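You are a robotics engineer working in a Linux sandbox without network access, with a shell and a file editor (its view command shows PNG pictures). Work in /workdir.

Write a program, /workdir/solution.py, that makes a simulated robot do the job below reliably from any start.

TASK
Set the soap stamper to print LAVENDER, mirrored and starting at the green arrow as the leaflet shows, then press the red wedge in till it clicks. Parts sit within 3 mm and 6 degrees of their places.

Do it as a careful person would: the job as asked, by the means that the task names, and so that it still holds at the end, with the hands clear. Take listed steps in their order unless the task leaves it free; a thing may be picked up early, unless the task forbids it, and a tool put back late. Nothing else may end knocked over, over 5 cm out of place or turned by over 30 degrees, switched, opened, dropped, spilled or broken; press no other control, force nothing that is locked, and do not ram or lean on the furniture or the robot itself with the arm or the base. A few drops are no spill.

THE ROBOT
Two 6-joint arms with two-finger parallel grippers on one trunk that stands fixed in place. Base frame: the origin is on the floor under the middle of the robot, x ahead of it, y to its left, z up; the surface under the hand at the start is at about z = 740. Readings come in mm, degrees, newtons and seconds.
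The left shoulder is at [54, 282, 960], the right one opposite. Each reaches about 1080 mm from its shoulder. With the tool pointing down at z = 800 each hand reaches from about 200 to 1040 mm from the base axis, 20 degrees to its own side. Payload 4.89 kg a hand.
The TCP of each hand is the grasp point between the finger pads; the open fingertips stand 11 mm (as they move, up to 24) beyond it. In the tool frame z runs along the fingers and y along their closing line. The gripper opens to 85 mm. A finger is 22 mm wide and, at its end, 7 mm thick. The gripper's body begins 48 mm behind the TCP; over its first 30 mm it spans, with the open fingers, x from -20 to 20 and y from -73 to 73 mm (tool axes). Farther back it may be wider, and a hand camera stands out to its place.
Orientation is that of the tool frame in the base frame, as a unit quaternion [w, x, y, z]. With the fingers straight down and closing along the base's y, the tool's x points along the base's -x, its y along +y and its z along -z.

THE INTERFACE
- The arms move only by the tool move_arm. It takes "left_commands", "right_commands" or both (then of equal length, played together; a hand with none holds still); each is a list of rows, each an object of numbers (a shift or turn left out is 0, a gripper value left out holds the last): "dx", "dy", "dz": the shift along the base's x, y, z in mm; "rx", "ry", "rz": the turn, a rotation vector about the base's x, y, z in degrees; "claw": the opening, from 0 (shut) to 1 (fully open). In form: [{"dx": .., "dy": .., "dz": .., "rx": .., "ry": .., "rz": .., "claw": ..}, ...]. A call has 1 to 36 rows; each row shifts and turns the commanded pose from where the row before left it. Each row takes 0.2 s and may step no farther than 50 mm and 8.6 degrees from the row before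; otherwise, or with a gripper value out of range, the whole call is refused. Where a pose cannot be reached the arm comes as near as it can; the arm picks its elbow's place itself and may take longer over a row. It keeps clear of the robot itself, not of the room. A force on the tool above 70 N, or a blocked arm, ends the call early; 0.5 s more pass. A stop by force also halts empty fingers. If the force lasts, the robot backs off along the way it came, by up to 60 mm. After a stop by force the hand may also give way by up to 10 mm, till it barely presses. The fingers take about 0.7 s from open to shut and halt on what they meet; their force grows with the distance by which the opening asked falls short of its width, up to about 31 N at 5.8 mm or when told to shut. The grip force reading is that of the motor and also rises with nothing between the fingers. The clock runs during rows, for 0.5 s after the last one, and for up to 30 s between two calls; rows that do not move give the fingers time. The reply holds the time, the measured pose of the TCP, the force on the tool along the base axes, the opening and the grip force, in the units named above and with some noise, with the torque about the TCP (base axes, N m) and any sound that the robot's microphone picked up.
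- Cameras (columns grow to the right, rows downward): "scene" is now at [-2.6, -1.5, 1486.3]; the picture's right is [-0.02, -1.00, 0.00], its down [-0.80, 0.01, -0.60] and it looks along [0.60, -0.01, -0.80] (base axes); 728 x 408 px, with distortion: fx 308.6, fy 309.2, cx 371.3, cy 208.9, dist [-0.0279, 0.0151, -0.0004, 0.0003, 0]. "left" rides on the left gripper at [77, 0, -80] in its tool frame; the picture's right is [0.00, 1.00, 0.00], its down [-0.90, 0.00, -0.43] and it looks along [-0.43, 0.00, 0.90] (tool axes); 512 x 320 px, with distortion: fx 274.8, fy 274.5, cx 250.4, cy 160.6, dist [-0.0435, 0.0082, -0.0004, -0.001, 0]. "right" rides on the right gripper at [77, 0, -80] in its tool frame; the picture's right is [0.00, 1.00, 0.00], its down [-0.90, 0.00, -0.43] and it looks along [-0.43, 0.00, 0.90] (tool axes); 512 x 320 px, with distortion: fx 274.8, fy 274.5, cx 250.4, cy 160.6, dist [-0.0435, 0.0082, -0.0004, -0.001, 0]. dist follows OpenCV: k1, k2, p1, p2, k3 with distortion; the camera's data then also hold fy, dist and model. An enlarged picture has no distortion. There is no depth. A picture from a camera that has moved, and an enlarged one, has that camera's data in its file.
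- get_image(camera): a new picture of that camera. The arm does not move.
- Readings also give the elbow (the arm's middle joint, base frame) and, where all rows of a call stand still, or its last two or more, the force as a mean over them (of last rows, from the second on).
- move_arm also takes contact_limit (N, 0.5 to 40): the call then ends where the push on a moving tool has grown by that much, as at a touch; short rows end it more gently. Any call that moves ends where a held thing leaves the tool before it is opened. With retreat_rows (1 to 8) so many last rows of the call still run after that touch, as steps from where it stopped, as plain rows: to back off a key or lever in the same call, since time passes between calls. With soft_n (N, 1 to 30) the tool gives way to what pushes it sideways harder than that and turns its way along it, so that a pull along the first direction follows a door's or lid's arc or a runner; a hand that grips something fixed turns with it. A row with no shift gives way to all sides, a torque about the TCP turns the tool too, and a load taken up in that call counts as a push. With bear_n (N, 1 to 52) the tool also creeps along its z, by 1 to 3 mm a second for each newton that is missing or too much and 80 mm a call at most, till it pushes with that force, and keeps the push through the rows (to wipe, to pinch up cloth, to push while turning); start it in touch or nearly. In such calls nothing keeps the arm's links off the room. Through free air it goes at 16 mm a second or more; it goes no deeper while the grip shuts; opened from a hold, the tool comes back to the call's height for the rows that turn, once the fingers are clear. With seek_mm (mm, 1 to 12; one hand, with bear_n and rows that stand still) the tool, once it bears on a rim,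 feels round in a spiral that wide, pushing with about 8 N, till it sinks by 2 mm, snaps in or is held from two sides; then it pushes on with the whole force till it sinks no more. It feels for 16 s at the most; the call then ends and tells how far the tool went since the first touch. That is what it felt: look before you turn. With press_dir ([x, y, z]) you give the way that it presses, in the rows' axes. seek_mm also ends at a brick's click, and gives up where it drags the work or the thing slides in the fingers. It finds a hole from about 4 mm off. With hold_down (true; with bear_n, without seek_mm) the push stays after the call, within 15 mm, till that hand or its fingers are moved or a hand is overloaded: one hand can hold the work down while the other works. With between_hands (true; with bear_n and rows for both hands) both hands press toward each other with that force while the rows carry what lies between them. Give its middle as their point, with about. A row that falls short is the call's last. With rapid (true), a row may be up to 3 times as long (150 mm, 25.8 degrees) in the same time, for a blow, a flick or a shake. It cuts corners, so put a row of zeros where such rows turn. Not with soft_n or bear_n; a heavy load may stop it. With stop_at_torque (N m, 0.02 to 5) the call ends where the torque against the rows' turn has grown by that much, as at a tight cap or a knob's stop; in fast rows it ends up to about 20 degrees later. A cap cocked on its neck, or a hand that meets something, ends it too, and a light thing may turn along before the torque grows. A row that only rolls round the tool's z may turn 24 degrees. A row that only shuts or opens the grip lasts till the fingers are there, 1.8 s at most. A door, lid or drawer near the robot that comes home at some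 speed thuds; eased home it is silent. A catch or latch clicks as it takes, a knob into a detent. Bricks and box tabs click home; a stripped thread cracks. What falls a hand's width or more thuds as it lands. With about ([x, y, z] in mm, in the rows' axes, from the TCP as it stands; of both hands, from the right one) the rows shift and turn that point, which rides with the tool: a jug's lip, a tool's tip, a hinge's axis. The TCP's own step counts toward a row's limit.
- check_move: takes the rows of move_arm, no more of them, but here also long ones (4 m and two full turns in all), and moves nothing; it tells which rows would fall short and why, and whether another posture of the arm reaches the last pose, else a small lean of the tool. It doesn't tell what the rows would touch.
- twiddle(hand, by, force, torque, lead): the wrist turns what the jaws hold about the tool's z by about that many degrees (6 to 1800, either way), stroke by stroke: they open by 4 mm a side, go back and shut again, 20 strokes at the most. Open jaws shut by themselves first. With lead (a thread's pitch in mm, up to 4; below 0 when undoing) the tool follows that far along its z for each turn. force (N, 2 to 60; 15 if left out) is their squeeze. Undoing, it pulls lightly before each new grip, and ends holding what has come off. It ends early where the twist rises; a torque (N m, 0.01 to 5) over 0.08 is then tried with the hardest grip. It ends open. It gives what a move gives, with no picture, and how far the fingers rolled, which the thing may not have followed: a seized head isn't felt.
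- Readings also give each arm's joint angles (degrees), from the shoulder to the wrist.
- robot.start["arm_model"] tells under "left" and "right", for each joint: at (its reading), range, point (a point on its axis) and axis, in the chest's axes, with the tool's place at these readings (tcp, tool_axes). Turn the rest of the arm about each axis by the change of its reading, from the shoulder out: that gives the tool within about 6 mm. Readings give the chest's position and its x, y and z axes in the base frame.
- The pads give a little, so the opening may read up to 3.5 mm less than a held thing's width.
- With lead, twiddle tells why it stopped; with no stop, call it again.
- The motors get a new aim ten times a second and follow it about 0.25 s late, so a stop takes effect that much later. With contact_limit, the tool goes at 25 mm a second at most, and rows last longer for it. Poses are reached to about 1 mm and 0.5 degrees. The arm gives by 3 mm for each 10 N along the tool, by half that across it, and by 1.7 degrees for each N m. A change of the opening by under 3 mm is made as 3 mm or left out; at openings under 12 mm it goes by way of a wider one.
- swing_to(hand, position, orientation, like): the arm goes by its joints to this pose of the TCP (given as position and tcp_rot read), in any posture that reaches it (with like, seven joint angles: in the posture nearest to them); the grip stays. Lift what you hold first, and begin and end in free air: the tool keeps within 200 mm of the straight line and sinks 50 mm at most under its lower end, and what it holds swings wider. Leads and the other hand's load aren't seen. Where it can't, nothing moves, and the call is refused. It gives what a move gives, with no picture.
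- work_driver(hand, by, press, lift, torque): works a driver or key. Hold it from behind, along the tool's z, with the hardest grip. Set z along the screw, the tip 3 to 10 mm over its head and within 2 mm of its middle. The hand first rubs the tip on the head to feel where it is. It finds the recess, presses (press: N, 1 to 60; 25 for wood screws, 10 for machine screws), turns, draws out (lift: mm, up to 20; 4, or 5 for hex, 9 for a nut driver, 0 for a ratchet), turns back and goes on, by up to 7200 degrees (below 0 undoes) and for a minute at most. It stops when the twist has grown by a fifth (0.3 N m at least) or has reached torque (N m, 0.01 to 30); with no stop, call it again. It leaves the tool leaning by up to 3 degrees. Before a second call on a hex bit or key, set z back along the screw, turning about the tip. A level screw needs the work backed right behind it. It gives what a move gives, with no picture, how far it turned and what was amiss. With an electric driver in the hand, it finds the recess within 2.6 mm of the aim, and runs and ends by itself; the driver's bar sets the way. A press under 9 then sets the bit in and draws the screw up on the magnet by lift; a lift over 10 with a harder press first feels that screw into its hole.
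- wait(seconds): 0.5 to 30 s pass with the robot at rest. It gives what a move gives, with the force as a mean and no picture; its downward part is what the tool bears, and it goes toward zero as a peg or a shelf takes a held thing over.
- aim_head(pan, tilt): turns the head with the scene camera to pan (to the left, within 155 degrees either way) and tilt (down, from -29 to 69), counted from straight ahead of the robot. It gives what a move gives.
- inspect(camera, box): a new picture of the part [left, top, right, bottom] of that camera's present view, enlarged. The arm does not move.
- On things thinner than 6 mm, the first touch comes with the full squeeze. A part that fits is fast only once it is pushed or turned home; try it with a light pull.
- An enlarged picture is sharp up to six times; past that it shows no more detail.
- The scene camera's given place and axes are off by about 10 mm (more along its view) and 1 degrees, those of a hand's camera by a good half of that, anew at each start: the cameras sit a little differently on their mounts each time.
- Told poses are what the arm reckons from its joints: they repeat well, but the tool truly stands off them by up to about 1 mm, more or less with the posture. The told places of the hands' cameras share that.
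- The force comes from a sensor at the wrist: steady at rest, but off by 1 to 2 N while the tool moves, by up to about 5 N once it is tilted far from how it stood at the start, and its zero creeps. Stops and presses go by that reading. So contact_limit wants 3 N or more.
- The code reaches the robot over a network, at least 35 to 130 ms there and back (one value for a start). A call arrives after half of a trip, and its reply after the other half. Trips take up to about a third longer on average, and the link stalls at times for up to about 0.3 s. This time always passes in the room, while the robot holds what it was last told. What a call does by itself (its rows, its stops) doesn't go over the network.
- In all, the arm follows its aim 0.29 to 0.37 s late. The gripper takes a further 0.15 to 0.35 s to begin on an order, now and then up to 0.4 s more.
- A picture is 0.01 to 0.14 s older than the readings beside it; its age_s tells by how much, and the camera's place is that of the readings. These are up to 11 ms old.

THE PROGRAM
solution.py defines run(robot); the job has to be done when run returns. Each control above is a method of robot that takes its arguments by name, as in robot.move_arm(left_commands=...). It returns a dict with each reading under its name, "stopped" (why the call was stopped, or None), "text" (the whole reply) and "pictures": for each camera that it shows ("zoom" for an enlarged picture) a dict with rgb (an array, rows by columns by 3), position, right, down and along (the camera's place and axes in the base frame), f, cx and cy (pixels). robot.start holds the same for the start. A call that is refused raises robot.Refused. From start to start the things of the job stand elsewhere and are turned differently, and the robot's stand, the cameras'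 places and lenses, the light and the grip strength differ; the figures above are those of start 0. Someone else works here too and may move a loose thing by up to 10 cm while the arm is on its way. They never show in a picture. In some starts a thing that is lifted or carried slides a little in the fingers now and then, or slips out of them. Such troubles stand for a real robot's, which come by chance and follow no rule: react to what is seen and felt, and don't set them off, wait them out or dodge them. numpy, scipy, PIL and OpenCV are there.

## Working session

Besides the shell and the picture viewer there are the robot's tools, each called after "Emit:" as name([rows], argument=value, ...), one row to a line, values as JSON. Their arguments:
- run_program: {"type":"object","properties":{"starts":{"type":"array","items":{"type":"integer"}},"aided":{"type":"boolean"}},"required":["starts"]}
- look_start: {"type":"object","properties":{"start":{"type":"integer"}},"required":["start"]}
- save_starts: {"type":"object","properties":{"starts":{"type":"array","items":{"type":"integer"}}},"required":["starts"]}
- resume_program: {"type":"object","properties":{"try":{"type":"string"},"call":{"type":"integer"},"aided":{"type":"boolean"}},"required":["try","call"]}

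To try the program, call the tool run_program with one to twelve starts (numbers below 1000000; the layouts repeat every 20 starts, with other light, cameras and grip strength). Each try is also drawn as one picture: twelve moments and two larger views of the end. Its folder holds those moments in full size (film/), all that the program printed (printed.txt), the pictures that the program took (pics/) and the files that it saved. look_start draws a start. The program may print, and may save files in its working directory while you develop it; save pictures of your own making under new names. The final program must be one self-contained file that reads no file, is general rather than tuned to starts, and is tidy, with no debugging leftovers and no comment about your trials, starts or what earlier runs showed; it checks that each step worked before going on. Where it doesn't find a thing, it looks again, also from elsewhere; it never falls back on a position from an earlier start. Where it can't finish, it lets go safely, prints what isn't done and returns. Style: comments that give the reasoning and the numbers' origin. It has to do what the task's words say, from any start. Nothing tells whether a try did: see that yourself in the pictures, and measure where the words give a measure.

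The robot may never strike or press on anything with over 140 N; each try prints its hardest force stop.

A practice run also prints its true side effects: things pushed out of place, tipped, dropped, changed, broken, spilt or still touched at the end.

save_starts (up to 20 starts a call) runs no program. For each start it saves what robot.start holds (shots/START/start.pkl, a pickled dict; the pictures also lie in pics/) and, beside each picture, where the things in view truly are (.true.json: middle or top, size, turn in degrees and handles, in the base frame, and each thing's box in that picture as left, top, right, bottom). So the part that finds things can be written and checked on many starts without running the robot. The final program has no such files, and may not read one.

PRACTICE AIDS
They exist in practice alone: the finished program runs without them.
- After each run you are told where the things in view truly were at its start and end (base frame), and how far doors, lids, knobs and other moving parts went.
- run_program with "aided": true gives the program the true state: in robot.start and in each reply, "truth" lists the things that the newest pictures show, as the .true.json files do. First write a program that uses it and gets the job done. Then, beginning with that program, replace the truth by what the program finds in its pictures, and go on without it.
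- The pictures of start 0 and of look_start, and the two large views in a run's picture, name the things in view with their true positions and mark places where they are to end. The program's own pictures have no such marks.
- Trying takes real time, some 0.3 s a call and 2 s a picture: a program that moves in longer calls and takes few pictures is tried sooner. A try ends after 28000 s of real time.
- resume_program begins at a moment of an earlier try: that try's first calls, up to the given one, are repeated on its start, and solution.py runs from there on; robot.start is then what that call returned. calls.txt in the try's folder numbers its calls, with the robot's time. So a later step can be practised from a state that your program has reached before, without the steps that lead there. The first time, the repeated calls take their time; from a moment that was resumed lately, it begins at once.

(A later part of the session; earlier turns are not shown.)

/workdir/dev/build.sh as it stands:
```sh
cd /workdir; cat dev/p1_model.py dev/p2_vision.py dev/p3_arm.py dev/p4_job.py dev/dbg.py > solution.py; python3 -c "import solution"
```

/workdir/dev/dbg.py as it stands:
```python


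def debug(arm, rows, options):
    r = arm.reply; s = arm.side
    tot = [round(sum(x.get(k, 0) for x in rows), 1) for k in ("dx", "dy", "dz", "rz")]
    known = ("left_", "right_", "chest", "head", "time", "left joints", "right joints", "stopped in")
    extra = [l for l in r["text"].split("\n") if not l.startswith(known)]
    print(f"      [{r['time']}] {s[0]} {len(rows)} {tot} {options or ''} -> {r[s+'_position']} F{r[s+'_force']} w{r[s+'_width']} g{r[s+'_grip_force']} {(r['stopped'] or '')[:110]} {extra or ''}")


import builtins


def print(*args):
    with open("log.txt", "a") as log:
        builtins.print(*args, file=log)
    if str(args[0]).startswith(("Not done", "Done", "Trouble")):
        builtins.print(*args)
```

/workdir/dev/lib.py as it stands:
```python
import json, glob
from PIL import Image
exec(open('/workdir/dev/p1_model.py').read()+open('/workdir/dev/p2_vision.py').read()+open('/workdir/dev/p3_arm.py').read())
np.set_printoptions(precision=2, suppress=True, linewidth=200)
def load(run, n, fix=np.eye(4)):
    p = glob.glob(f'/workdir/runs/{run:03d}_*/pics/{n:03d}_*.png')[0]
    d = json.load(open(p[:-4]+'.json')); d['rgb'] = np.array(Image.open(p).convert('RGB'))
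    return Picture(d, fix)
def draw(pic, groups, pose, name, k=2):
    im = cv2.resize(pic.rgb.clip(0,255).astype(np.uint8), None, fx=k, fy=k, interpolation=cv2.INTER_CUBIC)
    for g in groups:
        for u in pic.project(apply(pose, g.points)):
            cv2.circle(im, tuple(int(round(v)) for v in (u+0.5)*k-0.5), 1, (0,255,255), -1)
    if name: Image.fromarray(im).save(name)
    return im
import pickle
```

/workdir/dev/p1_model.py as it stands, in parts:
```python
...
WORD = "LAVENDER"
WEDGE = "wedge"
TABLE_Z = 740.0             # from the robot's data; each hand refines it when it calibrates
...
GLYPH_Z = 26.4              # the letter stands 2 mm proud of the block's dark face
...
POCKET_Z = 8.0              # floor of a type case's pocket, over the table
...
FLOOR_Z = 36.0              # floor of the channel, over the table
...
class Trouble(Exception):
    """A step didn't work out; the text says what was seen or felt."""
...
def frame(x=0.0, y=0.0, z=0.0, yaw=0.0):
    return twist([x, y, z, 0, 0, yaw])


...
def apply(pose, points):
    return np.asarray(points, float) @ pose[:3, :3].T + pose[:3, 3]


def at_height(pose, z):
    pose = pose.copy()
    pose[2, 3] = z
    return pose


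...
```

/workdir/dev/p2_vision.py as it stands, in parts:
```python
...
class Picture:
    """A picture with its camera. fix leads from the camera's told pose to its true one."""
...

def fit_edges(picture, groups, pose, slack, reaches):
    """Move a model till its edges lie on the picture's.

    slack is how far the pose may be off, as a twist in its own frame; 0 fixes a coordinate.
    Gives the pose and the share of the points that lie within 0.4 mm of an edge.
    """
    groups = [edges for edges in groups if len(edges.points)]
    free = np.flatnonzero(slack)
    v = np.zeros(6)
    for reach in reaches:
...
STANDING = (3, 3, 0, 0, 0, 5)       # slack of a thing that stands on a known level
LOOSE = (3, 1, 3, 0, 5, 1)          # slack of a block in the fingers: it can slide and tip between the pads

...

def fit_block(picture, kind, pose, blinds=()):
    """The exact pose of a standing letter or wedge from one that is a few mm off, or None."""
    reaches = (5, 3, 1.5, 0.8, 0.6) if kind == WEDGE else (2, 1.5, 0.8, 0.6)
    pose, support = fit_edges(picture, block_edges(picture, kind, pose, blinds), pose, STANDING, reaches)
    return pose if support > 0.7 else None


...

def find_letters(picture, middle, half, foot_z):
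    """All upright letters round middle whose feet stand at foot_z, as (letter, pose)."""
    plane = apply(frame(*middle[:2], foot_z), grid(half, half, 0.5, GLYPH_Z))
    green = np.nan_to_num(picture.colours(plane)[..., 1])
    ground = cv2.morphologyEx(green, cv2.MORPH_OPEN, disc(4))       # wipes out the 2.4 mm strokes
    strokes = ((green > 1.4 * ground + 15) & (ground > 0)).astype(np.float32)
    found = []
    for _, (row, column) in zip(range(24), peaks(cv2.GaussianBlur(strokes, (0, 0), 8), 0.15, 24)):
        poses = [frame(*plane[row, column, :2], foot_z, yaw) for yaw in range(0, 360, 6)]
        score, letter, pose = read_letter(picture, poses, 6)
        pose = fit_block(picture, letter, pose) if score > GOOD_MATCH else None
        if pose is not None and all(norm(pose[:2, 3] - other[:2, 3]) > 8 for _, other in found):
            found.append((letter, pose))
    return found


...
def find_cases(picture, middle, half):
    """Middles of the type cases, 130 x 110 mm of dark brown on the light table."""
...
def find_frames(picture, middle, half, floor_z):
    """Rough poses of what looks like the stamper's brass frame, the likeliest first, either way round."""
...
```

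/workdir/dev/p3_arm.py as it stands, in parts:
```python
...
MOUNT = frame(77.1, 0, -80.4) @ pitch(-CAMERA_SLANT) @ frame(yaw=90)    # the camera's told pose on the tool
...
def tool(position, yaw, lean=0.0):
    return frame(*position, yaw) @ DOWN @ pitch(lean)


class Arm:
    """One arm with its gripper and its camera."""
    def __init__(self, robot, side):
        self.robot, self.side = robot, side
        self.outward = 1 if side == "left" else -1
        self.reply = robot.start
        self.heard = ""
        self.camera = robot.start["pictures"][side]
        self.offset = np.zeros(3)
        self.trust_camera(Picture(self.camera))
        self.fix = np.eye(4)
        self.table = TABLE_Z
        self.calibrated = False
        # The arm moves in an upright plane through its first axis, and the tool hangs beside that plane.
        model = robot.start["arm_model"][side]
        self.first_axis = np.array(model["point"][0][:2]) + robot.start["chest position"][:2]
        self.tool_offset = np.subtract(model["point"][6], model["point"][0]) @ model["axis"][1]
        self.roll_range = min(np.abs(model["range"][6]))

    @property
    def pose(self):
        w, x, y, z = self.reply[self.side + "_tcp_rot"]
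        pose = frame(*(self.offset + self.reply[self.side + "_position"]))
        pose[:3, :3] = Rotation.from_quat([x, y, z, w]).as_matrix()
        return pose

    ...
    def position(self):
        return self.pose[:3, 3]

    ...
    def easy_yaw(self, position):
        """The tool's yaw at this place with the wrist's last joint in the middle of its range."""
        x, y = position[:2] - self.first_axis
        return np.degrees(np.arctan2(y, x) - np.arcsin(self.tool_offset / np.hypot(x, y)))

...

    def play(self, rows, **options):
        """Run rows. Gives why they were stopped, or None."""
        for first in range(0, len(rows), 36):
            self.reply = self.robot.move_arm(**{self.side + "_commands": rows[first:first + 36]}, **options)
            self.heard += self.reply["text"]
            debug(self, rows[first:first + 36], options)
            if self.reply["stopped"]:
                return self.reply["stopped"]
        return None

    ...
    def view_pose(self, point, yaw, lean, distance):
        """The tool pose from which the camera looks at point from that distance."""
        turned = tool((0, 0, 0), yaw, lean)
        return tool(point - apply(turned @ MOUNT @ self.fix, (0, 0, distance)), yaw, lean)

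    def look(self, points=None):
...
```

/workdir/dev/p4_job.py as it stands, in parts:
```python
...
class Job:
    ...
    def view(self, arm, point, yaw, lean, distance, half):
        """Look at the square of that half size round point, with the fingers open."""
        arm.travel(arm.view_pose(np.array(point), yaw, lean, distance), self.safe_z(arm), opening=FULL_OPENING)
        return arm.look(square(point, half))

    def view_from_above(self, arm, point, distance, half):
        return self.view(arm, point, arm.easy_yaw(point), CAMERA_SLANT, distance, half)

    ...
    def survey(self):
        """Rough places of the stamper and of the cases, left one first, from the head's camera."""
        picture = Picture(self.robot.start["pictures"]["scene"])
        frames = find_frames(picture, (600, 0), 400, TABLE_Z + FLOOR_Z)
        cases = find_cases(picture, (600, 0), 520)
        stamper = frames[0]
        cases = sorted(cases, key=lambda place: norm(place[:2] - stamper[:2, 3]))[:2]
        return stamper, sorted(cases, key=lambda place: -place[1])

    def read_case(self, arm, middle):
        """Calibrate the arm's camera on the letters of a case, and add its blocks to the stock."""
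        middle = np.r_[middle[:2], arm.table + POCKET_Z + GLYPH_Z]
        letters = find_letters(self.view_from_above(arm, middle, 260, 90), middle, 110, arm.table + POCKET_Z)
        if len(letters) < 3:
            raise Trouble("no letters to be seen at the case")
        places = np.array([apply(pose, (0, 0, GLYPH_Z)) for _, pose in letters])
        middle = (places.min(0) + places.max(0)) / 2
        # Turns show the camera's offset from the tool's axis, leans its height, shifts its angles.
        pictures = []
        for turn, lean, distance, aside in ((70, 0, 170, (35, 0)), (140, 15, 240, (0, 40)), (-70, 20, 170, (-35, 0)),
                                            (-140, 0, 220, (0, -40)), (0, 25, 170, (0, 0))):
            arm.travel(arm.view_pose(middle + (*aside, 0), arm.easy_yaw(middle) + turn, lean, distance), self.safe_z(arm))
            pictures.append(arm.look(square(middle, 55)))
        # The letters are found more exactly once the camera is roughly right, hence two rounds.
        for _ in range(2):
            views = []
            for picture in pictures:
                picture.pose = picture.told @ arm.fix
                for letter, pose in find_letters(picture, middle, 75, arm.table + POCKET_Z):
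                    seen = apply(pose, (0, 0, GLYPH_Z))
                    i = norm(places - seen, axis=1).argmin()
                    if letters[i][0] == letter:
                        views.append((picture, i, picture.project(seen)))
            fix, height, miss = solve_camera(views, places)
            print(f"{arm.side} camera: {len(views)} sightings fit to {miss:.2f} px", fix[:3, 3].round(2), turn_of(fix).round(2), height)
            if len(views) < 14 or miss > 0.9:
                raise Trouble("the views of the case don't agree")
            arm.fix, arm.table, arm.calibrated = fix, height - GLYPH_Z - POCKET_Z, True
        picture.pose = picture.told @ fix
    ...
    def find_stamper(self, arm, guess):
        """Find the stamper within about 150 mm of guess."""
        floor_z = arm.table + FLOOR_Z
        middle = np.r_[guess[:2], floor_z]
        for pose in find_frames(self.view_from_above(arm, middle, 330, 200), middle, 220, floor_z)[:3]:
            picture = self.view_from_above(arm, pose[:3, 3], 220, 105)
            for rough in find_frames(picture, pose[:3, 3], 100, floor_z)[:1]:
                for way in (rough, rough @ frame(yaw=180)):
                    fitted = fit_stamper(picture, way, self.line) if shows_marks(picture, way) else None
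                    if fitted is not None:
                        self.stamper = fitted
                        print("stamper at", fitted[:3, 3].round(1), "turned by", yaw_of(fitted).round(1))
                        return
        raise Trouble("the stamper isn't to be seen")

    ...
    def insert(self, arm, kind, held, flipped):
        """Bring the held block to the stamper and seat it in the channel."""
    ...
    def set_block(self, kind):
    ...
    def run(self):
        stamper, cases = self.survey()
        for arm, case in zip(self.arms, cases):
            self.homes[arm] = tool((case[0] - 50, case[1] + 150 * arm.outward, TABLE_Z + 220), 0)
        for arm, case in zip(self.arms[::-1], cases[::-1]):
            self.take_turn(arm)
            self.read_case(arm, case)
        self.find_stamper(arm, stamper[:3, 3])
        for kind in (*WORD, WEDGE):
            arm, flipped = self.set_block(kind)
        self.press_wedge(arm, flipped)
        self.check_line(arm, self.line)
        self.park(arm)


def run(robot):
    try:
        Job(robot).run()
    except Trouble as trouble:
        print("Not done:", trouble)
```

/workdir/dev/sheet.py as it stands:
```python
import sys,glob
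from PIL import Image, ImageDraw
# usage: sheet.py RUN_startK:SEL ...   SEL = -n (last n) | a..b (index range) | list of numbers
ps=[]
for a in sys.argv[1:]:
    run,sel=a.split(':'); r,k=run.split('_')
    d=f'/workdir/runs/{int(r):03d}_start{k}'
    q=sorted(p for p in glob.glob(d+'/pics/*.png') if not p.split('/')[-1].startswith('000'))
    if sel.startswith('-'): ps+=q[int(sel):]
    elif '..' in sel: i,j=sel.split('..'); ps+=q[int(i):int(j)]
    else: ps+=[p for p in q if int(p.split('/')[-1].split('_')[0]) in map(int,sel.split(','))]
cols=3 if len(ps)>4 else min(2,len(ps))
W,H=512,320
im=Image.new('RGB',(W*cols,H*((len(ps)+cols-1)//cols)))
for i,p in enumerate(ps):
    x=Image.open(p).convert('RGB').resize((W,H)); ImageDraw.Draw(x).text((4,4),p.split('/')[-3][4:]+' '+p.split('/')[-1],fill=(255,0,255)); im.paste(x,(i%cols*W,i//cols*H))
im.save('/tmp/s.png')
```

View /tmp/s.png

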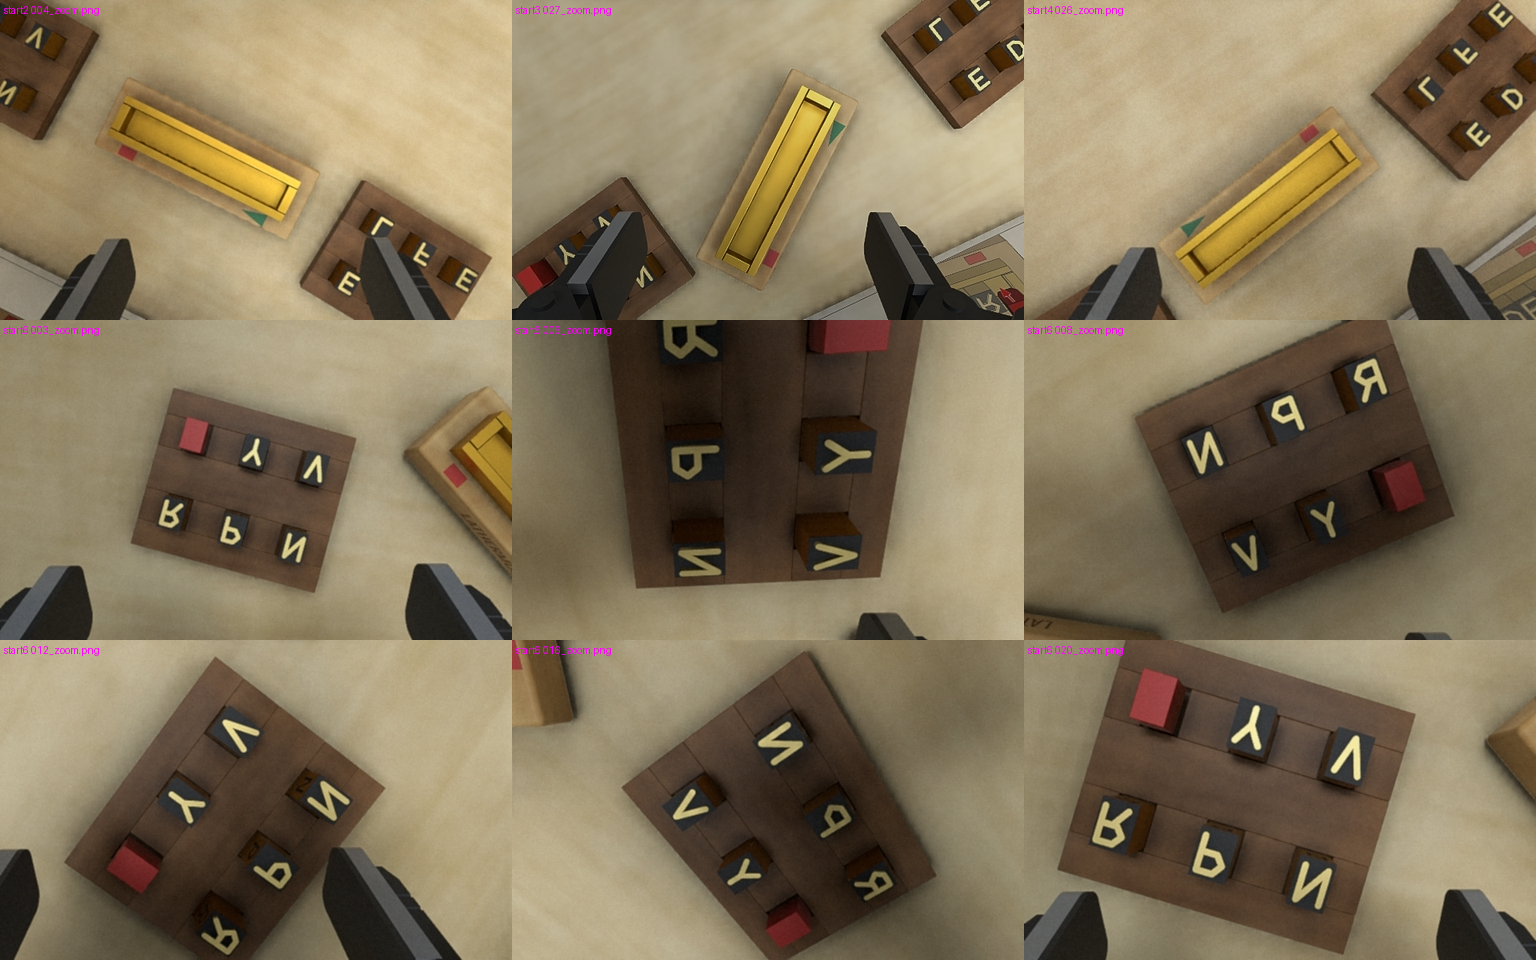

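```bash
cd /workdir && tail -2 runs/012_start5/log.txt | cut -c1-700; python3 - <<'EOF'
exec(open('/workdir/dev/lib.py').read())
import pickle
for k in range(20):
    st=pickle.load(open(f'shots/{k}/start.pkl','rb'))
    pic=Picture(st['pictures']['scene'])
    fr=find_frames(pic,(600,0),400,TABLE_Z+FLOOR_Z); cs=find_cases(pic,(600,0),520)
    print(k,[f[:2,3].round().astype(int).tolist() for f in fr],[c[:2].round().astype(int).tolist() for c in cs])
st=pickle.load(open(f'shots/0/start.pkl','rb'))
print(st['arm_model']['left'])
EOF
```

```text
      [104.0] l 12 [21.0, -244.8, 157.4, -18.6]  -> [705.5, 14.5, 989.3] F[-1.5, 0.8, -0.4] w85.2 g0.2  ['left hand out of reach, approached as far as the arm can: row 10 (row 10: joint 3 at its end (1 is at the shoulder); short by 9.0 mm and 1.0 degrees)']
Not done: the left arm fell short of [ 708.   -4. 1003.]
0 [[546, -6], [540, -86], [548, 74]] [[592, -184], [576, 204]]
1 [[538, -22], [610, -58]] [[560, -184], [552, 212]]
2 [[562, 28]] [[576, -180], [560, 216], [820, 68], [824, -76], [548, 36]]
3 [[564, -28], [610, -94], [518, 38]] [[552, -212], [540, 192], [548, -32]]
4 [[588, -108], [580, -28], [598, -188]] [[612, -292], [592, 88], [576, -80]]
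5 [[678, 16]] [[668, -160], [676, 252], [1120, 220]]
6 [[558, -14], [612, 46]] [[560, -208], [572, 192]]
7 [[554, -24], [476, -46], [630, 2]] [[544, -236], [544, 148]]
8 [[564, -20], [638, -52]] [[556, -192], [540, 196]]
9 [[626, -104], [546, -96]] [[620, -300], [608, 92]]
10 [[552, -4]] [[556, -208], [564, 200], [820, -140], [980, -252]]
11 [[582, -48]] [[1120, 44], [604, -232], [608, 172], [856, -268], [1120, -320], [852, -116], [1120, -136]]
12 [[542, -22]] [[572, -244], [548, 160]]
13 [[560, -16]] [[568, -200], [544, 192]]
14 [[618, 6], [538, 4], [698, 2]] [[660, -200], [640, 188]]
15 [[534, -2], [776, -20]] [[540, -220], [544, 176], [1068, 168], [800, -128], [528, 24]]
16 [[548, -20], [538, -100], [800, 116]] [[1120, 268], [588, -212], [572, 184], [840, 104], [804, -32], [552, 0], [1120, 112]]
17 [[580, -6], [638, 50]] [[572, -220], [568, 180], [1120, -308], [1120, -132]]
18 [[594, 48], [672, 72], [516, 28]] [[620, -148], [636, 244]]
19 [[562, -22], [972, 240], [760, 38]] [[548, -212], [556, 168], [992, 248], [804, 56], [820, -84], [1060, -88]]
{'at': [2.57, 9.18, 0.0, 99.93, 109.12, 89.98, 2.59], 'range': [[-170.0, 170.0], [-95.0, 112.0], [0.0, 0.0], [2.0, 164.0], [-66.0, 273.0], [-170.0, 170.0], [-175.0, 175.0]], 'point': [[60.0, 420.0, 0.0], [53.8, 282.1, 0.0], [53.8, 282.1, 0.0], [127.5, 410.0, 419.6], [497.5, 393.4, 291.2], [491.8, 266.5, 291.2], [591.7, 262.0, 191.2]], 'axis': [[0.0, 0.0, -1.0], [0.0448, 0.999, 0.0], [0.0, 0.0, 0.0], [0.0448, 0.999, 0.0], [-0.0448, -0.999, 0.0], [0.999, -0.0448, 0.0001], [0.0, 0.0004, 1.0]], 'slides': [False, False, False, False, False, False, False], 'tcp': [591.7, 261.9, 49.1], 'tool_axes': [[-1.0, -0.0004, 0.0], [-0.0004, 1.0, -0.0004], [0.0, -0.0004, -1.0]]}
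```

```bash
cd /workdir && python3 - <<'EOF'
s=open('dev/p2_vision.py').read()
s=s.replace('''def fit_block(picture, kind, pose, blinds=()):''','''def fit_block(picture, kind, pose, blinds=(), slack=STANDING):''')
s=s.replace("pose, STANDING, reaches)\n    return pose if support","pose, slack, reaches)\n    return pose if support")
s=s.replace("def find_letters(picture, middle, half, foot_z):","def find_letters(picture, middle, half, foot_z, slack=STANDING):")
s=s.replace("pose = fit_block(picture, letter, pose) if","pose = fit_block(picture, letter, pose, slack=slack) if")
s=s.replace('''LOOSE = (3, 1''','''ANY_LEVEL = (6, 6, 10, 0, 0, 5)     # the same, seen by a camera that isn't calibrated yet
LOOSE = (3, 1''')
open('dev/p2_vision.py','w').write(s)

s=open('dev/p3_arm.py').read()
s=s.replace('''        self.roll_range = min(np.abs(model["range"][6]))
''','''        self.roll_range = min(np.abs(model["range"][6]))
        points = np.array(model["point"])
        in_plane = points - np.outer(points @ model["axis"][1], model["axis"][1])
        self.shoulder_z = points[1, 2] + robot.start["chest position"][2]
        self.length = norm(in_plane[3] - in_plane[1]) + norm(in_plane[4] - in_plane[3])
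        self.wrist_link = norm(in_plane[6] - in_plane[5])
        self.hand_length = norm(model["tcp"] - points[6]) + (points[5] - points[6]) @ model["axis"][6]
''')
s=s.replace('''    def play(self''','''    def reach_left(self, pose):
        """By how much the arm is short of full stretch at this pose."""
        wrist = apply(pose, (0, 0, -self.hand_length))
        plane = frame(*self.first_axis, self.shoulder_z, self.easy_yaw(wrist))
        (x, _, z), (u, _, w) = apply(inv(plane), wrist), (inv(plane) @ pose)[:3, 2]
        return self.length - norm([x, z] - self.wrist_link * np.array([-w, u]) / np.hypot(u, w))

    def play(self''')
s=s.replace('''        return tool(point - apply(turned @ MOUNT @ self.fix, (0, 0, distance)), yaw, lean)
''','''        pose = tool(point - apply(turned @ MOUNT @ self.fix, (0, 0, distance)), yaw, lean)
        inward = np.r_[self.first_axis - pose[:2, 3], 0] / norm(self.first_axis - pose[:2, 3])
        while self.reach_left(pose) < 10:       # a view from a little aside will do
            pose = frame(*5 * inward) @ pose
        return pose
''')
open('dev/p3_arm.py','w').write(s)

s=open('dev/p4_job.py').read()
s=s.replace('''        cases = sorted(cases, key=lambda place: norm(place[:2] - stamper[:2, 3]))[:2]''','''        cases = [place for place in cases if norm(place[:2] - stamper[:2, 3]) > 80]
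        cases = sorted(cases, key=lambda place: norm(place[:2] - stamper[:2, 3]))[:2]''')
s=s.replace("middle, 110, arm.table + POCKET_Z)","middle, 110, arm.table + POCKET_Z, ANY_LEVEL)")
s=s.replace("for letter, pose in find_letters(picture, middle, 75, arm.table + POCKET_Z):","for letter, pose in find_letters(picture, middle, 75, arm.table + POCKET_Z, ANY_LEVEL):")
s=s.replace("        places = np.array([apply(pose, (0, 0, GLYPH_Z)) for _, pose in letters])\n","        places = np.array([(*pose[:2, 3], middle[2]) for _, pose in letters])\n")
s=s.replace("i = norm(places - seen, axis=1).argmin()","i = norm((places - seen)[:, :2], axis=1).argmin()")
s=s.replace("find_frames(self.view_from_above(arm, middle, 330, 200), middle, 220, floor_z)","find_frames(self.view(arm, middle, arm.easy_yaw(middle), 0, 350, 200), middle, 220, floor_z)")
s=s.replace('''        for kind in (*WORD, WEDGE):
            arm, flipped = self.set_block(kind)
''','''        for kind in (*WORD, WEDGE):
            for _ in range(4):
                item = next(item for item in self.stock if item[0] == kind)
                arm = item[2]
                try:
                    arm, flipped = self.set_block(kind)
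                    break
                except Trouble as trouble:
                    print("Trouble", kind, trouble, arm.position.round())
                    if arm.width > 10:
                        raise
                    self.stock = [other for other in self.stock if other is not item]
                    middle = np.r_[arm.position[:2], arm.table + 15]
                    for turn in (90, -90, 0):
                        picture = self.view(arm, middle, arm.easy_yaw(middle) + turn, 10, 260, 110)
                    found = [pose for z in (0, POCKET_Z, 13) for k, pose in
                             (find_wedges if kind == WEDGE else find_letters)(picture, middle, 130, arm.table + z)
                             if k == kind and all(norm(pose[:2, 3] - p[:2, 3]) > 10 for _, p, _ in self.stock)]
                    if not found:
                        raise Trouble("lost")
                    pose = fit_block(picture, kind, found[0], slack=ANY_LEVEL)
                    z = min((0, POCKET_Z, 13), key=lambda z: abs(pose[2, 3] - arm.table - z))
                    print("Trouble solved: found at", pose[:3, 3].round(1), z)
                    self.stock.insert(0, (kind, at_height(pose, arm.table + z), arm))
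''')
open('dev/p4_job.py','w').write(s)
EOF
cat > dev/t8.py <<'EOF'
exec(open('/workdir/dev/lib.py').read())
class R: start=pickle.load(open(f'/workdir/shots/5/start.pkl','rb'))
for s in ('left','right'):
    a=Arm(R,s); print(a.length,a.wrist_link,a.hand_length,a.tool_offset,a.shoulder_z,a.first_axis,a.reach_left(a.pose))
a=Arm(R,'left')
for p in ([708,-4,1003],[705.5,14.5,989.3]):
    p=np.array(p); print(a.reach_left(tool(p,a.easy_yaw(p),25.5)),a.reach_left(tool(p,a.easy_yaw(p),0)))
EOF
python3 dev/t8.py; sh dev/build.sh
```

```text
816.9974178769003 141.4712921837708 242.08986593233305 -134.17617 960.0 [ 60. 420.] 230.17353662977462
817.0143028707405 141.48708341473488 41.92505521126323 134.03532 960.0 [  60. -420.] 422.3469604177481
10.535713626490178 133.49671538545033
27.231047958088084 150.33087939192524
```

```bash
cd /workdir && python3 - <<'EOF'
s=open('dev/p3_arm.py').read()
s=s.replace('''        self.wrist_link = norm(in_plane[6] - in_plane[5])
        self.hand_length = norm(model["tcp"] - points[6]) + (points[5] - points[6]) @ model["axis"][6]
''','''        self.wrist_link = abs((model["tcp"] - points[5]) @ model["axis"][5])
        self.hand_length = abs((model["tcp"] - points[5]) @ model["axis"][6])
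''')
open('dev/p3_arm.py','w').write(s)
EOF
python3 dev/t8.py; sh dev/build.sh
```

```text
816.9974178769003 100.02445000000002 242.08999 -134.17617 960.0 [ 60. 420.] 195.91245531080096
817.0143028707405 100.00162999999998 242.07505 134.03532 960.0 [  60. -420.] 287.8127554893438
-17.208394270926192 95.62013691768755
-0.8167165475365437 112.27168024396656
```

Emit:
run_program(starts=[1,2,3,4,5,6])

```text
start 1: the program ran to its end; ended at 266 s after 152 calls; force stops 0; side effects: type n1 is still touched; picture: runs/013_start1/film.png
truly, at the start (base frame, mm): stamper block middle [532.0, -43.0, 763.0], turned -29.0 degrees; letter l block middle [522.0, 152.0, 761.0], turned -94.0 degrees; letter a block middle [580.0, 228.0, 761.0], turned -94.0 degrees; letter v block middle [528.0, -162.0, 761.0], turned -92.0 degrees; letter e block middle [528.0, 232.0, 761.0], turned -94.0 degrees; letter n block middle [580.0, -164.0, 761.0], turned -92.0 degrees; letter d block middle [577.0, 188.0, 761.0], turned -94.0 degrees; letter e block middle [574.0, 148.0, 761.0], turned -94.0 degrees; letter r block middle [577.0, -243.0, 761.0], turned -92.0 degrees; red wedge middle [525.0, -242.0, 759.0], turned -92.0 degrees; letter y block middle [527.0, -202.0, 761.0], turned -92.0 degrees; letter p block middle [578.0, -203.0, 761.0], turned -92.0 degrees; right type case middle [553.0, -203.0, 746.0], turned -92.0 degrees; stamp leaflet middle [787.0, -79.0, 873.0], turned -92.0 degrees; letter f block middle [525.0, 192.0, 761.0], turned -94.0 degrees; left type case middle [551.0, 190.0, 746.0], turned -94.0 degrees
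truly, at the end (base frame, mm): stamper block middle [532.0, -43.0, 763.0], turned -29.0 degrees; letter l block middle [585.0, -73.0, 789.0], turned -29.0 degrees; letter a block middle [572.0, -65.0, 789.0], turned -29.0 degrees; letter e block middle [528.0, 232.0, 761.0], turned -94.0 degrees; letter n block middle [552.0, -54.0, 820.0], turned -29.0 degrees; letter d block middle [577.0, 188.0, 761.0], turned -94.0 degrees; letter e block middle [546.0, -50.0, 789.0], turned -29.0 degrees; letter r block middle [577.0, -243.0, 761.0], turned -92.0 degrees; red wedge middle [525.0, -242.0, 759.0], turned -92.0 degrees; letter y block middle [527.0, -202.0, 761.0], turned -92.0 degrees; letter p block middle [578.0, -203.0, 761.0], turned -92.0 degrees; right type case middle [553.0, -203.0, 746.0], turned -92.0 degrees; stamp leaflet middle [787.0, -79.0, 873.0], turned -92.0 degrees; letter f block middle [525.0, 192.0, 761.0], turned -94.0 degrees; left type case middle [551.0, 190.0, 746.0], turned -94.0 degrees
Trouble N N isn't to be seen in the fingers [546. -51. 846.]
Not done: N isn't to be seen in the fingers

start 2: the program ran to its end; ended at 130 s after 54 calls; force stops 0; side effects: type l1 is still touched; picture: runs/013_start2/film.png
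truly, at the start (base frame, mm): stamper block middle [561.0, 3.0, 763.0], turned 95.0 degrees; letter l block middle [536.0, 155.0, 761.0], turned -90.0 degrees; letter a block middle [588.0, 235.0, 761.0], turned -90.0 degrees; letter v block middle [548.0, -166.0, 761.0], turned -88.0 degrees; letter e block middle [536.0, 235.0, 761.0], turned -90.0 degrees; letter n block middle [600.0, -164.0, 761.0], turned -88.0 degrees; letter d block middle [588.0, 195.0, 761.0], turned -90.0 degrees; letter e block middle [588.0, 155.0, 761.0], turned -90.0 degrees; letter r block middle [604.0, -244.0, 761.0], turned -88.0 degrees; red wedge middle [552.0, -246.0, 759.0], turned -88.0 degrees; letter y block middle [550.0, -206.0, 761.0], turned -88.0 degrees; letter p block middle [602.0, -204.0, 761.0], turned -88.0 degrees; right type case middle [576.0, -205.0, 746.0], turned -88.0 degrees; letter f block middle [536.0, 195.0, 761.0], turned -90.0 degrees; left type case middle [562.0, 195.0, 746.0], turned -90.0 degrees; stamp leaflet middle [812.0, 39.0, 873.0], turned -85.0 degrees
truly, at the end (base frame, mm): stamper block middle [561.0, 3.0, 763.0], turned 95.0 degrees; letter l block middle [556.0, 60.0, 801.0], turned 95.0 degrees; letter a block middle [588.0, 235.0, 761.0], turned -90.0 degrees; letter v block middle [548.0, -166.0, 761.0], turned -88.0 degrees; letter e block middle [536.0, 235.0, 761.0], turned -90.0 degrees; letter n block middle [600.0, -164.0, 761.0], turned -88.0 degrees; letter d block middle [588.0, 195.0, 761.0], turned -90.0 degrees; letter e block middle [588.0, 155.0, 761.0], turned -90.0 degrees; letter r block middle [604.0, -244.0, 761.0], turned -88.0 degrees; red wedge middle [552.0, -246.0, 759.0], turned -88.0 degrees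; letter f block middle [536.0, 195.0, 761.0], turned -90.0 degrees; left type case middle [562.0, 195.0, 746.0], turned -90.0 degrees; letter y block middle [550.0, -206.0, 761.0], turned -88.0 degrees; letter p block middle [602.0, -204.0, 761.0], turned -88.0 degrees; stamp leaflet middle [812.0, 39.0, 873.0], turned -85.0 degrees; right type case middle [576.0, -205.0, 746.0], turned -88.0 degrees
Trouble L the stamper isn't where it was [556.  54. 824.]
Not done: the stamper isn't where it was

start 3: the program ran to its end; ended at 294 s after 152 calls; force stops 0; side effects: type n1 is still touched; picture: runs/013_start3/film.png
truly, at the start (base frame, mm): stamper block middle [570.0, -30.0, 763.0], turned 122.0 degrees; letter l block middle [533.0, 148.0, 761.0], turned -83.0 degrees; letter a block middle [574.0, 234.0, 761.0], turned -83.0 degrees; letter v block middle [529.0, -171.0, 761.0], turned -85.0 degrees; letter e block middle [523.0, 227.0, 761.0], turned -83.0 degrees; letter n block middle [580.0, -166.0, 761.0], turned -85.0 degrees; letter d block middle [579.0, 194.0, 761.0], turned -83.0 degrees; letter e block middle [584.0, 154.0, 761.0], turned -83.0 degrees; letter r block middle [587.0, -246.0, 761.0], turned -85.0 degrees; red wedge middle [536.0, -250.0, 759.0], turned -85.0 degrees; stamp leaflet middle [790.0, -65.0, 873.0], turned -95.0 degrees; letter p block middle [584.0, -206.0, 761.0], turned -85.0 degrees; letter y block middle [532.0, -211.0, 761.0], turned -85.0 degrees; right type case middle [558.0, -208.0, 746.0], turned -85.0 degrees; letter f block middle [528.0, 188.0, 761.0], turned -83.0 degrees; left type case middle [553.0, 191.0, 746.0], turned -83.0 degrees
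truly, at the end (base frame, mm): stamper block middle [570.0, -30.0, 763.0], turned 122.0 degrees; letter l block middle [538.0, 21.0, 789.0], turned 122.0 degrees; letter a block middle [546.0, 9.0, 789.0], turned 122.0 degrees; letter v block middle [554.0, -4.0, 789.0], turned 122.0 degrees; letter e block middle [562.0, -17.0, 789.0], turned 122.0 degrees; letter n block middle [571.0, -33.0, 818.0], turned 122.0 degrees; letter d block middle [579.0, 194.0, 761.0], turned -83.0 degrees; letter e block middle [584.0, 154.0, 761.0], turned -83.0 degrees; letter r block middle [587.0, -246.0, 761.0], turned -85.0 degrees; red wedge middle [536.0, -250.0, 759.0], turned -85.0 degrees; letter p block middle [584.0, -206.0, 761.0], turned -85.0 degrees; letter y block middle [532.0, -211.0, 761.0], turned -85.0 degrees; right type case middle [558.0, -208.0, 746.0], turned -85.0 degrees; stamp leaflet middle [790.0, -65.0, 873.0], turned -95.0 degrees; letter f block middle [528.0, 188.0, 761.0], turned -83.0 degrees; left type case middle [553.0, 191.0, 746.0], turned -83.0 degrees
Trouble N N isn't to be seen in the fingers [575. -38. 846.]
Not done: N isn't to be seen in the fingers

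start 4: the program ran to its end; ended at 206 s after 114 calls; force stops 0; side effects: none; picture: runs/013_start4/film.png
truly, at the start (base frame, mm): stamper block middle [595.0, -106.0, 763.0], turned -85.0 degrees; letter l block middle [588.0, 51.0, 761.0], turned -77.0 degrees; letter a block middle [621.0, 141.0, 761.0], turned -77.0 degrees; letter v block middle [599.0, -256.0, 761.0], turned -92.0 degrees; letter e block middle [570.0, 129.0, 761.0], turned -77.0 degrees; letter n block middle [651.0, -258.0, 761.0], turned -92.0 degrees; letter d block middle [630.0, 102.0, 761.0], turned -77.0 degrees; letter e block middle [639.0, 63.0, 761.0], turned -77.0 degrees; letter r block middle [648.0, -338.0, 761.0], turned -92.0 degrees; red wedge middle [596.0, -336.0, 759.0], turned -92.0 degrees; letter f block middle [579.0, 90.0, 761.0], turned -77.0 degrees; left type case middle [604.0, 96.0, 746.0], turned -77.0 degrees; letter y block middle [597.0, -296.0, 761.0], turned -92.0 degrees; letter p block middle [649.0, -298.0, 761.0], turned -92.0 degrees; right type case middle [623.0, -297.0, 746.0], turned -92.0 degrees; stamp leaflet middle [838.0, -81.0, 873.0], turned -87.0 degrees
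truly, at the end (base frame, mm): stamper block middle [595.0, -106.0, 763.0], turned -85.0 degrees; letter l block middle [600.0, -166.0, 789.0], turned -85.0 degrees; letter a block middle [598.0, -151.0, 789.0], turned -85.0 degrees; letter v block middle [597.0, -136.0, 789.0], turned -85.0 degrees; letter e block middle [570.0, 129.0, 761.0], turned -77.0 degrees; letter n block middle [651.0, -258.0, 761.0], turned -92.0 degrees; letter d block middle [630.0, 102.0, 761.0], turned -77.0 degrees; letter e block middle [639.0, 63.0, 761.0], turned -77.0 degrees; letter f block middle [579.0, 90.0, 761.0], turned -77.0 degrees; left type case middle [604.0, 96.0, 746.0], turned -77.0 degrees; stamp leaflet middle [838.0, -81.0, 873.0], turned -87.0 degrees; letter y block middle [597.0, -296.0, 761.0], turned -92.0 degrees; letter p block middle [649.0, -298.0, 761.0], turned -92.0 degrees; right type case middle [623.0, -297.0, 746.0], turned -92.0 degrees
Trouble V A isn't in its place [590. -71. 879.]
Not done: A isn't in its place

start 5: the program ran to its end; ended at 178 s after 92 calls; force stops 0; side effects: none; picture: runs/013_start5/film.png
truly, at the start (base frame, mm): stamper block middle [657.0, 15.0, 763.0], turned 48.0 degrees; letter l block middle [625.0, 211.0, 761.0], turned -92.0 degrees; letter a block middle [680.0, 289.0, 761.0], turned -92.0 degrees; letter v block middle [626.0, -120.0, 761.0], turned -89.0 degrees; letter e block middle [628.0, 291.0, 761.0], turned -92.0 degrees; letter n block middle [678.0, -119.0, 761.0], turned -89.0 degrees; letter d block middle [679.0, 249.0, 761.0], turned -92.0 degrees; letter e block middle [677.0, 209.0, 761.0], turned -92.0 degrees; letter r block middle [680.0, -199.0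, 761.0], turned -89.0 degrees; red wedge middle [628.0, -200.0, 759.0], turned -89.0 degrees; letter y block middle [627.0, -160.0, 761.0], turned -89.0 degrees; letter p block middle [679.0, -159.0, 761.0], turned -89.0 degrees; right type case middle [653.0, -159.0, 746.0], turned -89.0 degrees; letter f block middle [627.0, 251.0, 761.0], turned -92.0 degrees; left type case middle [653.0, 250.0, 746.0], turned -92.0 degrees
truly, at the end (base frame, mm): stamper block middle [657.0, 15.0, 763.0], turned 48.0 degrees; letter l block middle [698.0, 60.0, 789.0], turned 48.0 degrees; letter a block middle [688.0, 49.0, 789.0], turned 48.0 degrees; letter v block middle [626.0, -120.0, 761.0], turned -89.0 degrees; letter e block middle [628.0, 291.0, 761.0], turned -92.0 degrees; letter n block middle [678.0, -119.0, 761.0], turned -89.0 degrees; letter d block middle [679.0, 249.0, 761.0], turned -92.0 degrees; letter e block middle [677.0, 209.0, 761.0], turned -92.0 degrees; letter r block middle [680.0, -199.0, 761.0], turned -89.0 degrees; red wedge middle [628.0, -200.0, 759.0], turned -89.0 degrees; stamp leaflet middle [893.0, 43.0, 873.0], turned -79.0 degrees; letter p block middle [679.0, -159.0, 761.0], turned -89.0 degrees; letter y block middle [627.0, -160.0, 761.0], turned -89.0 degrees; right type case middle [653.0, -159.0, 746.0], turned -89.0 degrees; letter f block middle [627.0, 251.0, 761.0], turned -92.0 degrees; left type case middle [653.0, 250.0, 746.0], turned -92.0 degrees
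Trouble A L isn't in its place [688.  39. 883.]
Not done: L isn't in its place

start 6: the program ran to its end; ended at 243 s after 130 calls; force stops 0; side effects: none; picture: runs/013_start6/film.png
truly, at the start (base frame, mm): stamper block middle [558.0, -14.0, 763.0], turned 50.0 degrees; letter l block middle [549.0, 158.0, 761.0], turned -88.0 degrees; letter a block middle [598.0, 240.0, 761.0], turned -88.0 degrees; letter v block middle [547.0, -167.0, 761.0], turned -97.0 degrees; letter e block middle [546.0, 238.0, 761.0], turned -88.0 degrees; letter n block middle [598.0, -173.0, 761.0], turned -97.0 degrees; letter d block middle [599.0, 200.0, 761.0], turned -88.0 degrees; letter e block middle [601.0, 160.0, 761.0], turned -88.0 degrees; letter r block middle [589.0, -252.0, 761.0], turned -97.0 degrees; red wedge middle [537.0, -246.0, 759.0], turned -97.0 degrees; letter y block middle [542.0, -207.0, 761.0], turned -97.0 degrees; letter p block middle [593.0, -213.0, 761.0], turned -97.0 degrees; right type case middle [568.0, -210.0, 746.0], turned -97.0 degrees; stamp leaflet middle [827.0, -38.0, 873.0], turned -80.0 degrees; letter f block middle [547.0, 198.0, 761.0], turned -88.0 degrees; left type case middle [573.0, 199.0, 746.0], turned -88.0 degrees
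truly, at the end (base frame, mm): stamper block middle [558.0, -14.0, 763.0], turned 50.0 degrees; letter l block middle [597.0, 32.0, 789.0], turned 50.0 degrees; letter a block middle [587.0, 21.0, 789.0], turned 50.0 degrees; letter v block middle [577.0, 9.0, 789.0], turned 50.0 degrees; letter e block middle [546.0, 238.0, 761.0], turned -88.0 degrees; letter n block middle [598.0, -173.0, 761.0], turned -97.0 degrees; letter d block middle [599.0, 200.0, 761.0], turned -88.0 degrees; letter e block middle [602.0, 147.0, 760.0], turned -105.0 degrees; letter r block middle [589.0, -252.0, 761.0], turned -97.0 degrees; red wedge middle [537.0, -246.0, 759.0], turned -97.0 degrees; letter f block middle [547.0, 198.0, 761.0], turned -88.0 degrees; left type case middle [573.0, 199.0, 746.0], turned -88.0 degrees; letter y block middle [542.0, -207.0, 761.0], turned -97.0 degrees; letter p block middle [593.0, -213.0, 761.0], turned -97.0 degrees; right type case middle [568.0, -210.0, 746.0], turned -97.0 degrees; stamp leaflet middle [827.0, -38.0, 873.0], turned -80.0 degrees
Trouble E the left arm was stopped: stopped in row 4 (left hand): the held thing left the tool; the commanded pose is now the measured one [600. 167. 846.]
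Not done: lost
```

```bash
cd /workdir; for k in 1 2 3 4 5 6; do echo "== $k"; grep -v '^      \[' runs/013_start$k/log.txt | grep -E 'camera|held|Trouble' | cut -c1-130; done; tail -22 runs/013_start6/log.txt | head -14 | tail -9 | cut -c1-200; python3 dev/sheet.py 13_1:-1 13_3:-1 13_2:-2 13_4:-1 13_5:-1 13_6:-3
```

```text
== 1
right camera: 18 sightings fit to 0.08 px [-1.84 -9.1   7.53] [-0.3   0.24 -0.39] 774.399616108646
right camera: 23 sightings fit to 0.09 px [-1.83 -9.05  7.49] [-0.29  0.24 -0.4 ] 774.4550926425393
left camera: 25 sightings fit to 0.18 px [-1.34  1.32 -2.24] [0.34 0.58 0.28] 775.1770686840816
left camera: 25 sightings fit to 0.18 px [-1.23  1.33 -2.22] [0.34 0.54 0.28] 775.2140866181762
   held change 1.0 [-0.55 -0.76  0.3 ] [-0.    0.69 -0.29] foot in tool [-6.710e+00  2.000e-02  3.742e+01]
   held change 1.0 [-0.61  0.12  1.06] [ 0.   -0.39 -0.22] foot in tool [-6.11  0.13 36.35]
   held change 1.0 [-1.07 -0.63  0.85] [-0.    0.63  0.02] foot in tool [-6.090e+00  1.000e-02  3.615e+01]
   held change 1.0 [ 0.48 -0.03 -0.27] [-0.   -0.46 -0.02] foot in tool [-6.570e+00 -2.000e-02  3.643e+01]
   held change 0.98 [-0.56  0.61  0.29] [ 0.    0.27 -0.54] foot in tool [-6.54  0.3  37.05]
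   held change 1.0 [ 0.4  -0.01 -0.27] [-0.   -0.16 -0.03] foot in tool [-6.94  0.29 37.32]
   held change 0.99 [-0.74  0.1   0.35] [ 0.    0.94 -0.17] foot in tool [-5.48 -0.09 37.43]
   held change 1.0 [ 0.3  -0.01  0.04] [-0.   -0.66 -0.64] foot in tool [-5.78 -0.1  37.4 ]
   held change 0.7 [-0.9   2.26 -3.51] [ 0.    8.72 -0.17] foot in tool [-5.18  2.25 40.2 ]
Trouble N N isn't to be seen in the fingers [546. -51. 846.]
== 2
right camera: 23 sightings fit to 0.39 px [ 3.16 -6.68 -7.37] [-0.43 -0.07  0.13] 775.5990188713679
right camera: 21 sightings fit to 0.37 px [ 2.93 -6.73 -7.63] [-0.45 -0.01  0.13] 775.5732470209434
left camera: 25 sightings fit to 0.32 px [-2.02 -1.16  4.74] [ 0.28 -0.84  0.  ] 774.3651501290576
left camera: 26 sightings fit to 0.14 px [-1.95 -1.51  4.61] [ 0.18 -0.86  0.08] 774.2582656159163
   held change 1.0 [ 0.74 -0.01  1.13] [ 0.    0.16 -0.06] foot in tool [ 7.19  0.   35.47]
   held change 0.97 [-0.44 -0.02 -0.16] [-0.    0.62 -0.2 ] foot in tool [6.750e+00 2.000e-02 3.564e+01]
Trouble L the stamper isn't where it was [556.  54. 824.]
== 3
right camera: 24 sightings fit to 0.11 px [1.38 2.24 0.35] [-0.12 -0.02 -0.45] 775.2734608775961
right camera: 23 sightings fit to 0.21 px [1.56 2.53 0.47] [-0.03 -0.07 -0.42] 775.3664962862978
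left camera: 29 sightings fit to 0.22 px [  5.05   4.38 -11.47] [ 0.37 -0.24 -0.03] 774.8154094705131
left camera: 27 sightings fit to 0.22 px [  5.01   4.36 -11.5 ] [ 0.36 -0.23 -0.05] 774.833954489907
   held change 1.0 [ 0.43 -0.85  0.62] [0.   0.12 0.23] foot in tool [6.35e+00 1.00e-02 3.59e+01]
   held change 0.99 [-0.13  0.   -0.18] [ 0.    0.04 -0.01] foot in tool [6.220e+00 1.000e-02 3.608e+01]
   held change 0.95 [-0.05  0.74 -0.96] [ 0.    1.55 -0.12] foot in tool [ 6.75  0.2  38.15]
   held change 1.0 [-0.07  0.01 -0.05] [ 0.    0.08 -0.13] foot in tool [ 6.68  0.19 38.2 ]
   held change 0.97 [-0.64 -0.12 -1.56] [0.   1.05 0.48] foot in tool [ 5.44  0.51 39.19]
   held change 1.0 [-0.09 -0.   -0.14] [-0.    0.01  0.03] foot in tool [ 5.35  0.52 39.32]
   held change 0.99 [ 0.04 -0.19 -0.03] [ 0.   -0.19 -0.25] foot in tool [ 6.34  0.21 37.33]
   held change 1.0 [-0.06  0.01 -0.02] [0.   0.1  0.01] foot in tool [ 6.28  0.2  37.35]
   held change 0.72 [-0.57 -2.73 -3.2 ] [ 0.   -3.7  -0.27] foot in tool [ 5.5   2.94 40.78]
Trouble N N isn't to be seen in the fingers [575. -38. 846.]
== 4
right camera: 22 sightings fit to 0.27 px [-3.27  1.3  -1.57] [ 0.01  0.39 -0.36] 774.8053754534674
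right camera: 20 sightings fit to 0.11 px [-3.36  1.02 -1.71] [-0.07  0.41 -0.38] 774.6710591355941
left camera: 22 sightings fit to 0.13 px [-2.95 -4.8   4.58] [ 0.28  0.28 -0.43] 775.1690701656539
left camera: 22 sightings fit to 0.14 px [-2.99 -4.74  4.51] [ 0.29  0.29 -0.45] 775.2392643489347
   held change 1.0 [-0.6   0.43  0.38] [0.   0.36 0.57] foot in tool [-5.93  0.37 35.98]
   held change 0.99 [-0.52  0.08  0.59] [ 0.   -0.06 -0.07] foot in tool [-5.42  0.44 35.39]
   held change 0.99 [-1.33  0.3   0.78] [0.   1.01 0.09] foot in tool [-4.96  0.31 36.9 ]
   held change 0.99 [ 0.75 -0.04 -0.44] [-0.   -0.65  0.07] foot in tool [-5.7   0.28 37.36]
   held change 0.98 [ 0.13 -0.37  0.12] [ 0.   -0.13  0.13] foot in tool [ 6.95  0.07 36.41]
   held change 1.0 [-0.21  0.01 -0.13] [-0.    0.25 -0.07] foot in tool [ 6.74  0.05 36.53]
Trouble V A isn't in its place [590. -71. 879.]
== 5
right camera: 20 sightings fit to 0.38 px [ 3.47 -9.96  3.04] [ 0.31  0.3  -0.62] 774.9600199658211
right camera: 21 sightings fit to 0.38 px [ 3.61 -9.92  3.11] [ 0.31  0.26 -0.63] 774.9970104115534
left camera: 25 sightings fit to 0.41 px [ 7.93 -1.91  3.44] [-0.13 -0.29 -0.22] 774.7170161480178
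left camera: 24 sightings fit to 0.13 px [ 7.91 -1.85  3.26] [-0.12 -0.28 -0.13] 774.5503085882065
   held change 1.0 [-0.02  0.6  -0.36] [-0.    0.39  0.02] foot in tool [-6.21  0.51 37.61]
   held change 1.0 [0.06 0.05 0.05] [ 0.   -0.23 -0.01] foot in tool [-6.27  0.56 37.56]
   held change 1.0 [-0.81  0.65  0.65] [0.   0.19 0.05] foot in tool [-6.01  0.46 36.54]
   held change 1.0 [ 0.5  -0.03 -0.3 ] [-0.   -0.45  0.08] foot in tool [-6.51  0.42 36.84]
Trouble A L isn't in its place [688.  39. 883.]
== 6
right camera: 18 sightings fit to 0.09 px [0.8  1.51 8.99] [0.28 0.66 0.22] 774.1912446690126
right camera: 19 sightings fit to 0.09 px [0.84 1.53 9.01] [0.28 0.65 0.22] 774.1799947424796
left camera: 25 sightings fit to 0.11 px [ 7.17 -2.66 -4.33] [ 0.3  -0.67 -0.52] 774.6511766573892
left camera: 22 sightings fit to 0.11 px [ 7.13 -2.68 -4.4 ] [ 0.29 -0.66 -0.52] 774.6866557652982
   held change 1.0 [-0.27  0.52  0.01] [ 0.    0.03 -0.13] foot in tool [-6.05  0.43 36.61]
   held change 1.0 [-0.35  0.08  0.54] [-0.   -0.21  0.08] foot in tool [-5.7   0.51 36.07]
   held change 1.0 [-0.55  0.42  0.26] [0.   0.52 0.23] foot in tool [-5.38  0.57 36.68]
   held change 1.0 [ 0.53 -0.05 -0.31] [-0.   -0.47  0.05] foot in tool [-5.9   0.52 36.99]
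   held change 1.0 [-1.27 -0.25 -1.16] [-0.    1.65 -0.24] foot in tool [-4.78  0.18 38.14]
   held change 1.0 [ 0.33  0.07 -0.26] [-0.   -0.17  0.13] foot in tool [-5.1   0.25 38.42]
Trouble E the left arm was stopped: stopped in row 4 (left hand): the held thing left the tool; the commanded pose is now the meas
   stamper moved [ 0.41 -0.37 -0.04] 0.03
   line L 0.24 -0.42 0.1 | A 0.37 -0.13 0.2 | V 0.14 -0.41 0.3 |
      [215.8] r 15 [-71.0, -366.7, 71.4, -49.7]  -> [510.6, -356.8, 961.0] F[-0.4, 0.4, -0.3] w85.2 g0.0  
E flipped False
      [219.3] l 14 [78.0, -175.0, -113.4, -88.3]  -> [600.5, 166.4, 846.4] F[-0.3, 0.3, 0.0] w33.6 g0.1  
      [220.8] l 4 [0.1, 1.0, -42.6, -0.1]  -> [600.6, 167.7, 804.0] F[-0.1, -0.1, 0.3] w33.6 g0.1  
      [221.9] l 2 [0.0, -0.9, -0.6, 0.4]  -> [601.0, 166.9, 802.9] F[0.1, 0.2, 0.5] w33.6 g0.1  
      [223.9] l 6 [0.0, 0.0, -17.9, 0.0] {'contact_limit': 6} -> [600.7, 166.7, 785.4] F[0.1, 0.2, 0.2] w33.6 g0.1  
   at grip [-0.18  0.18 -0.25]
```

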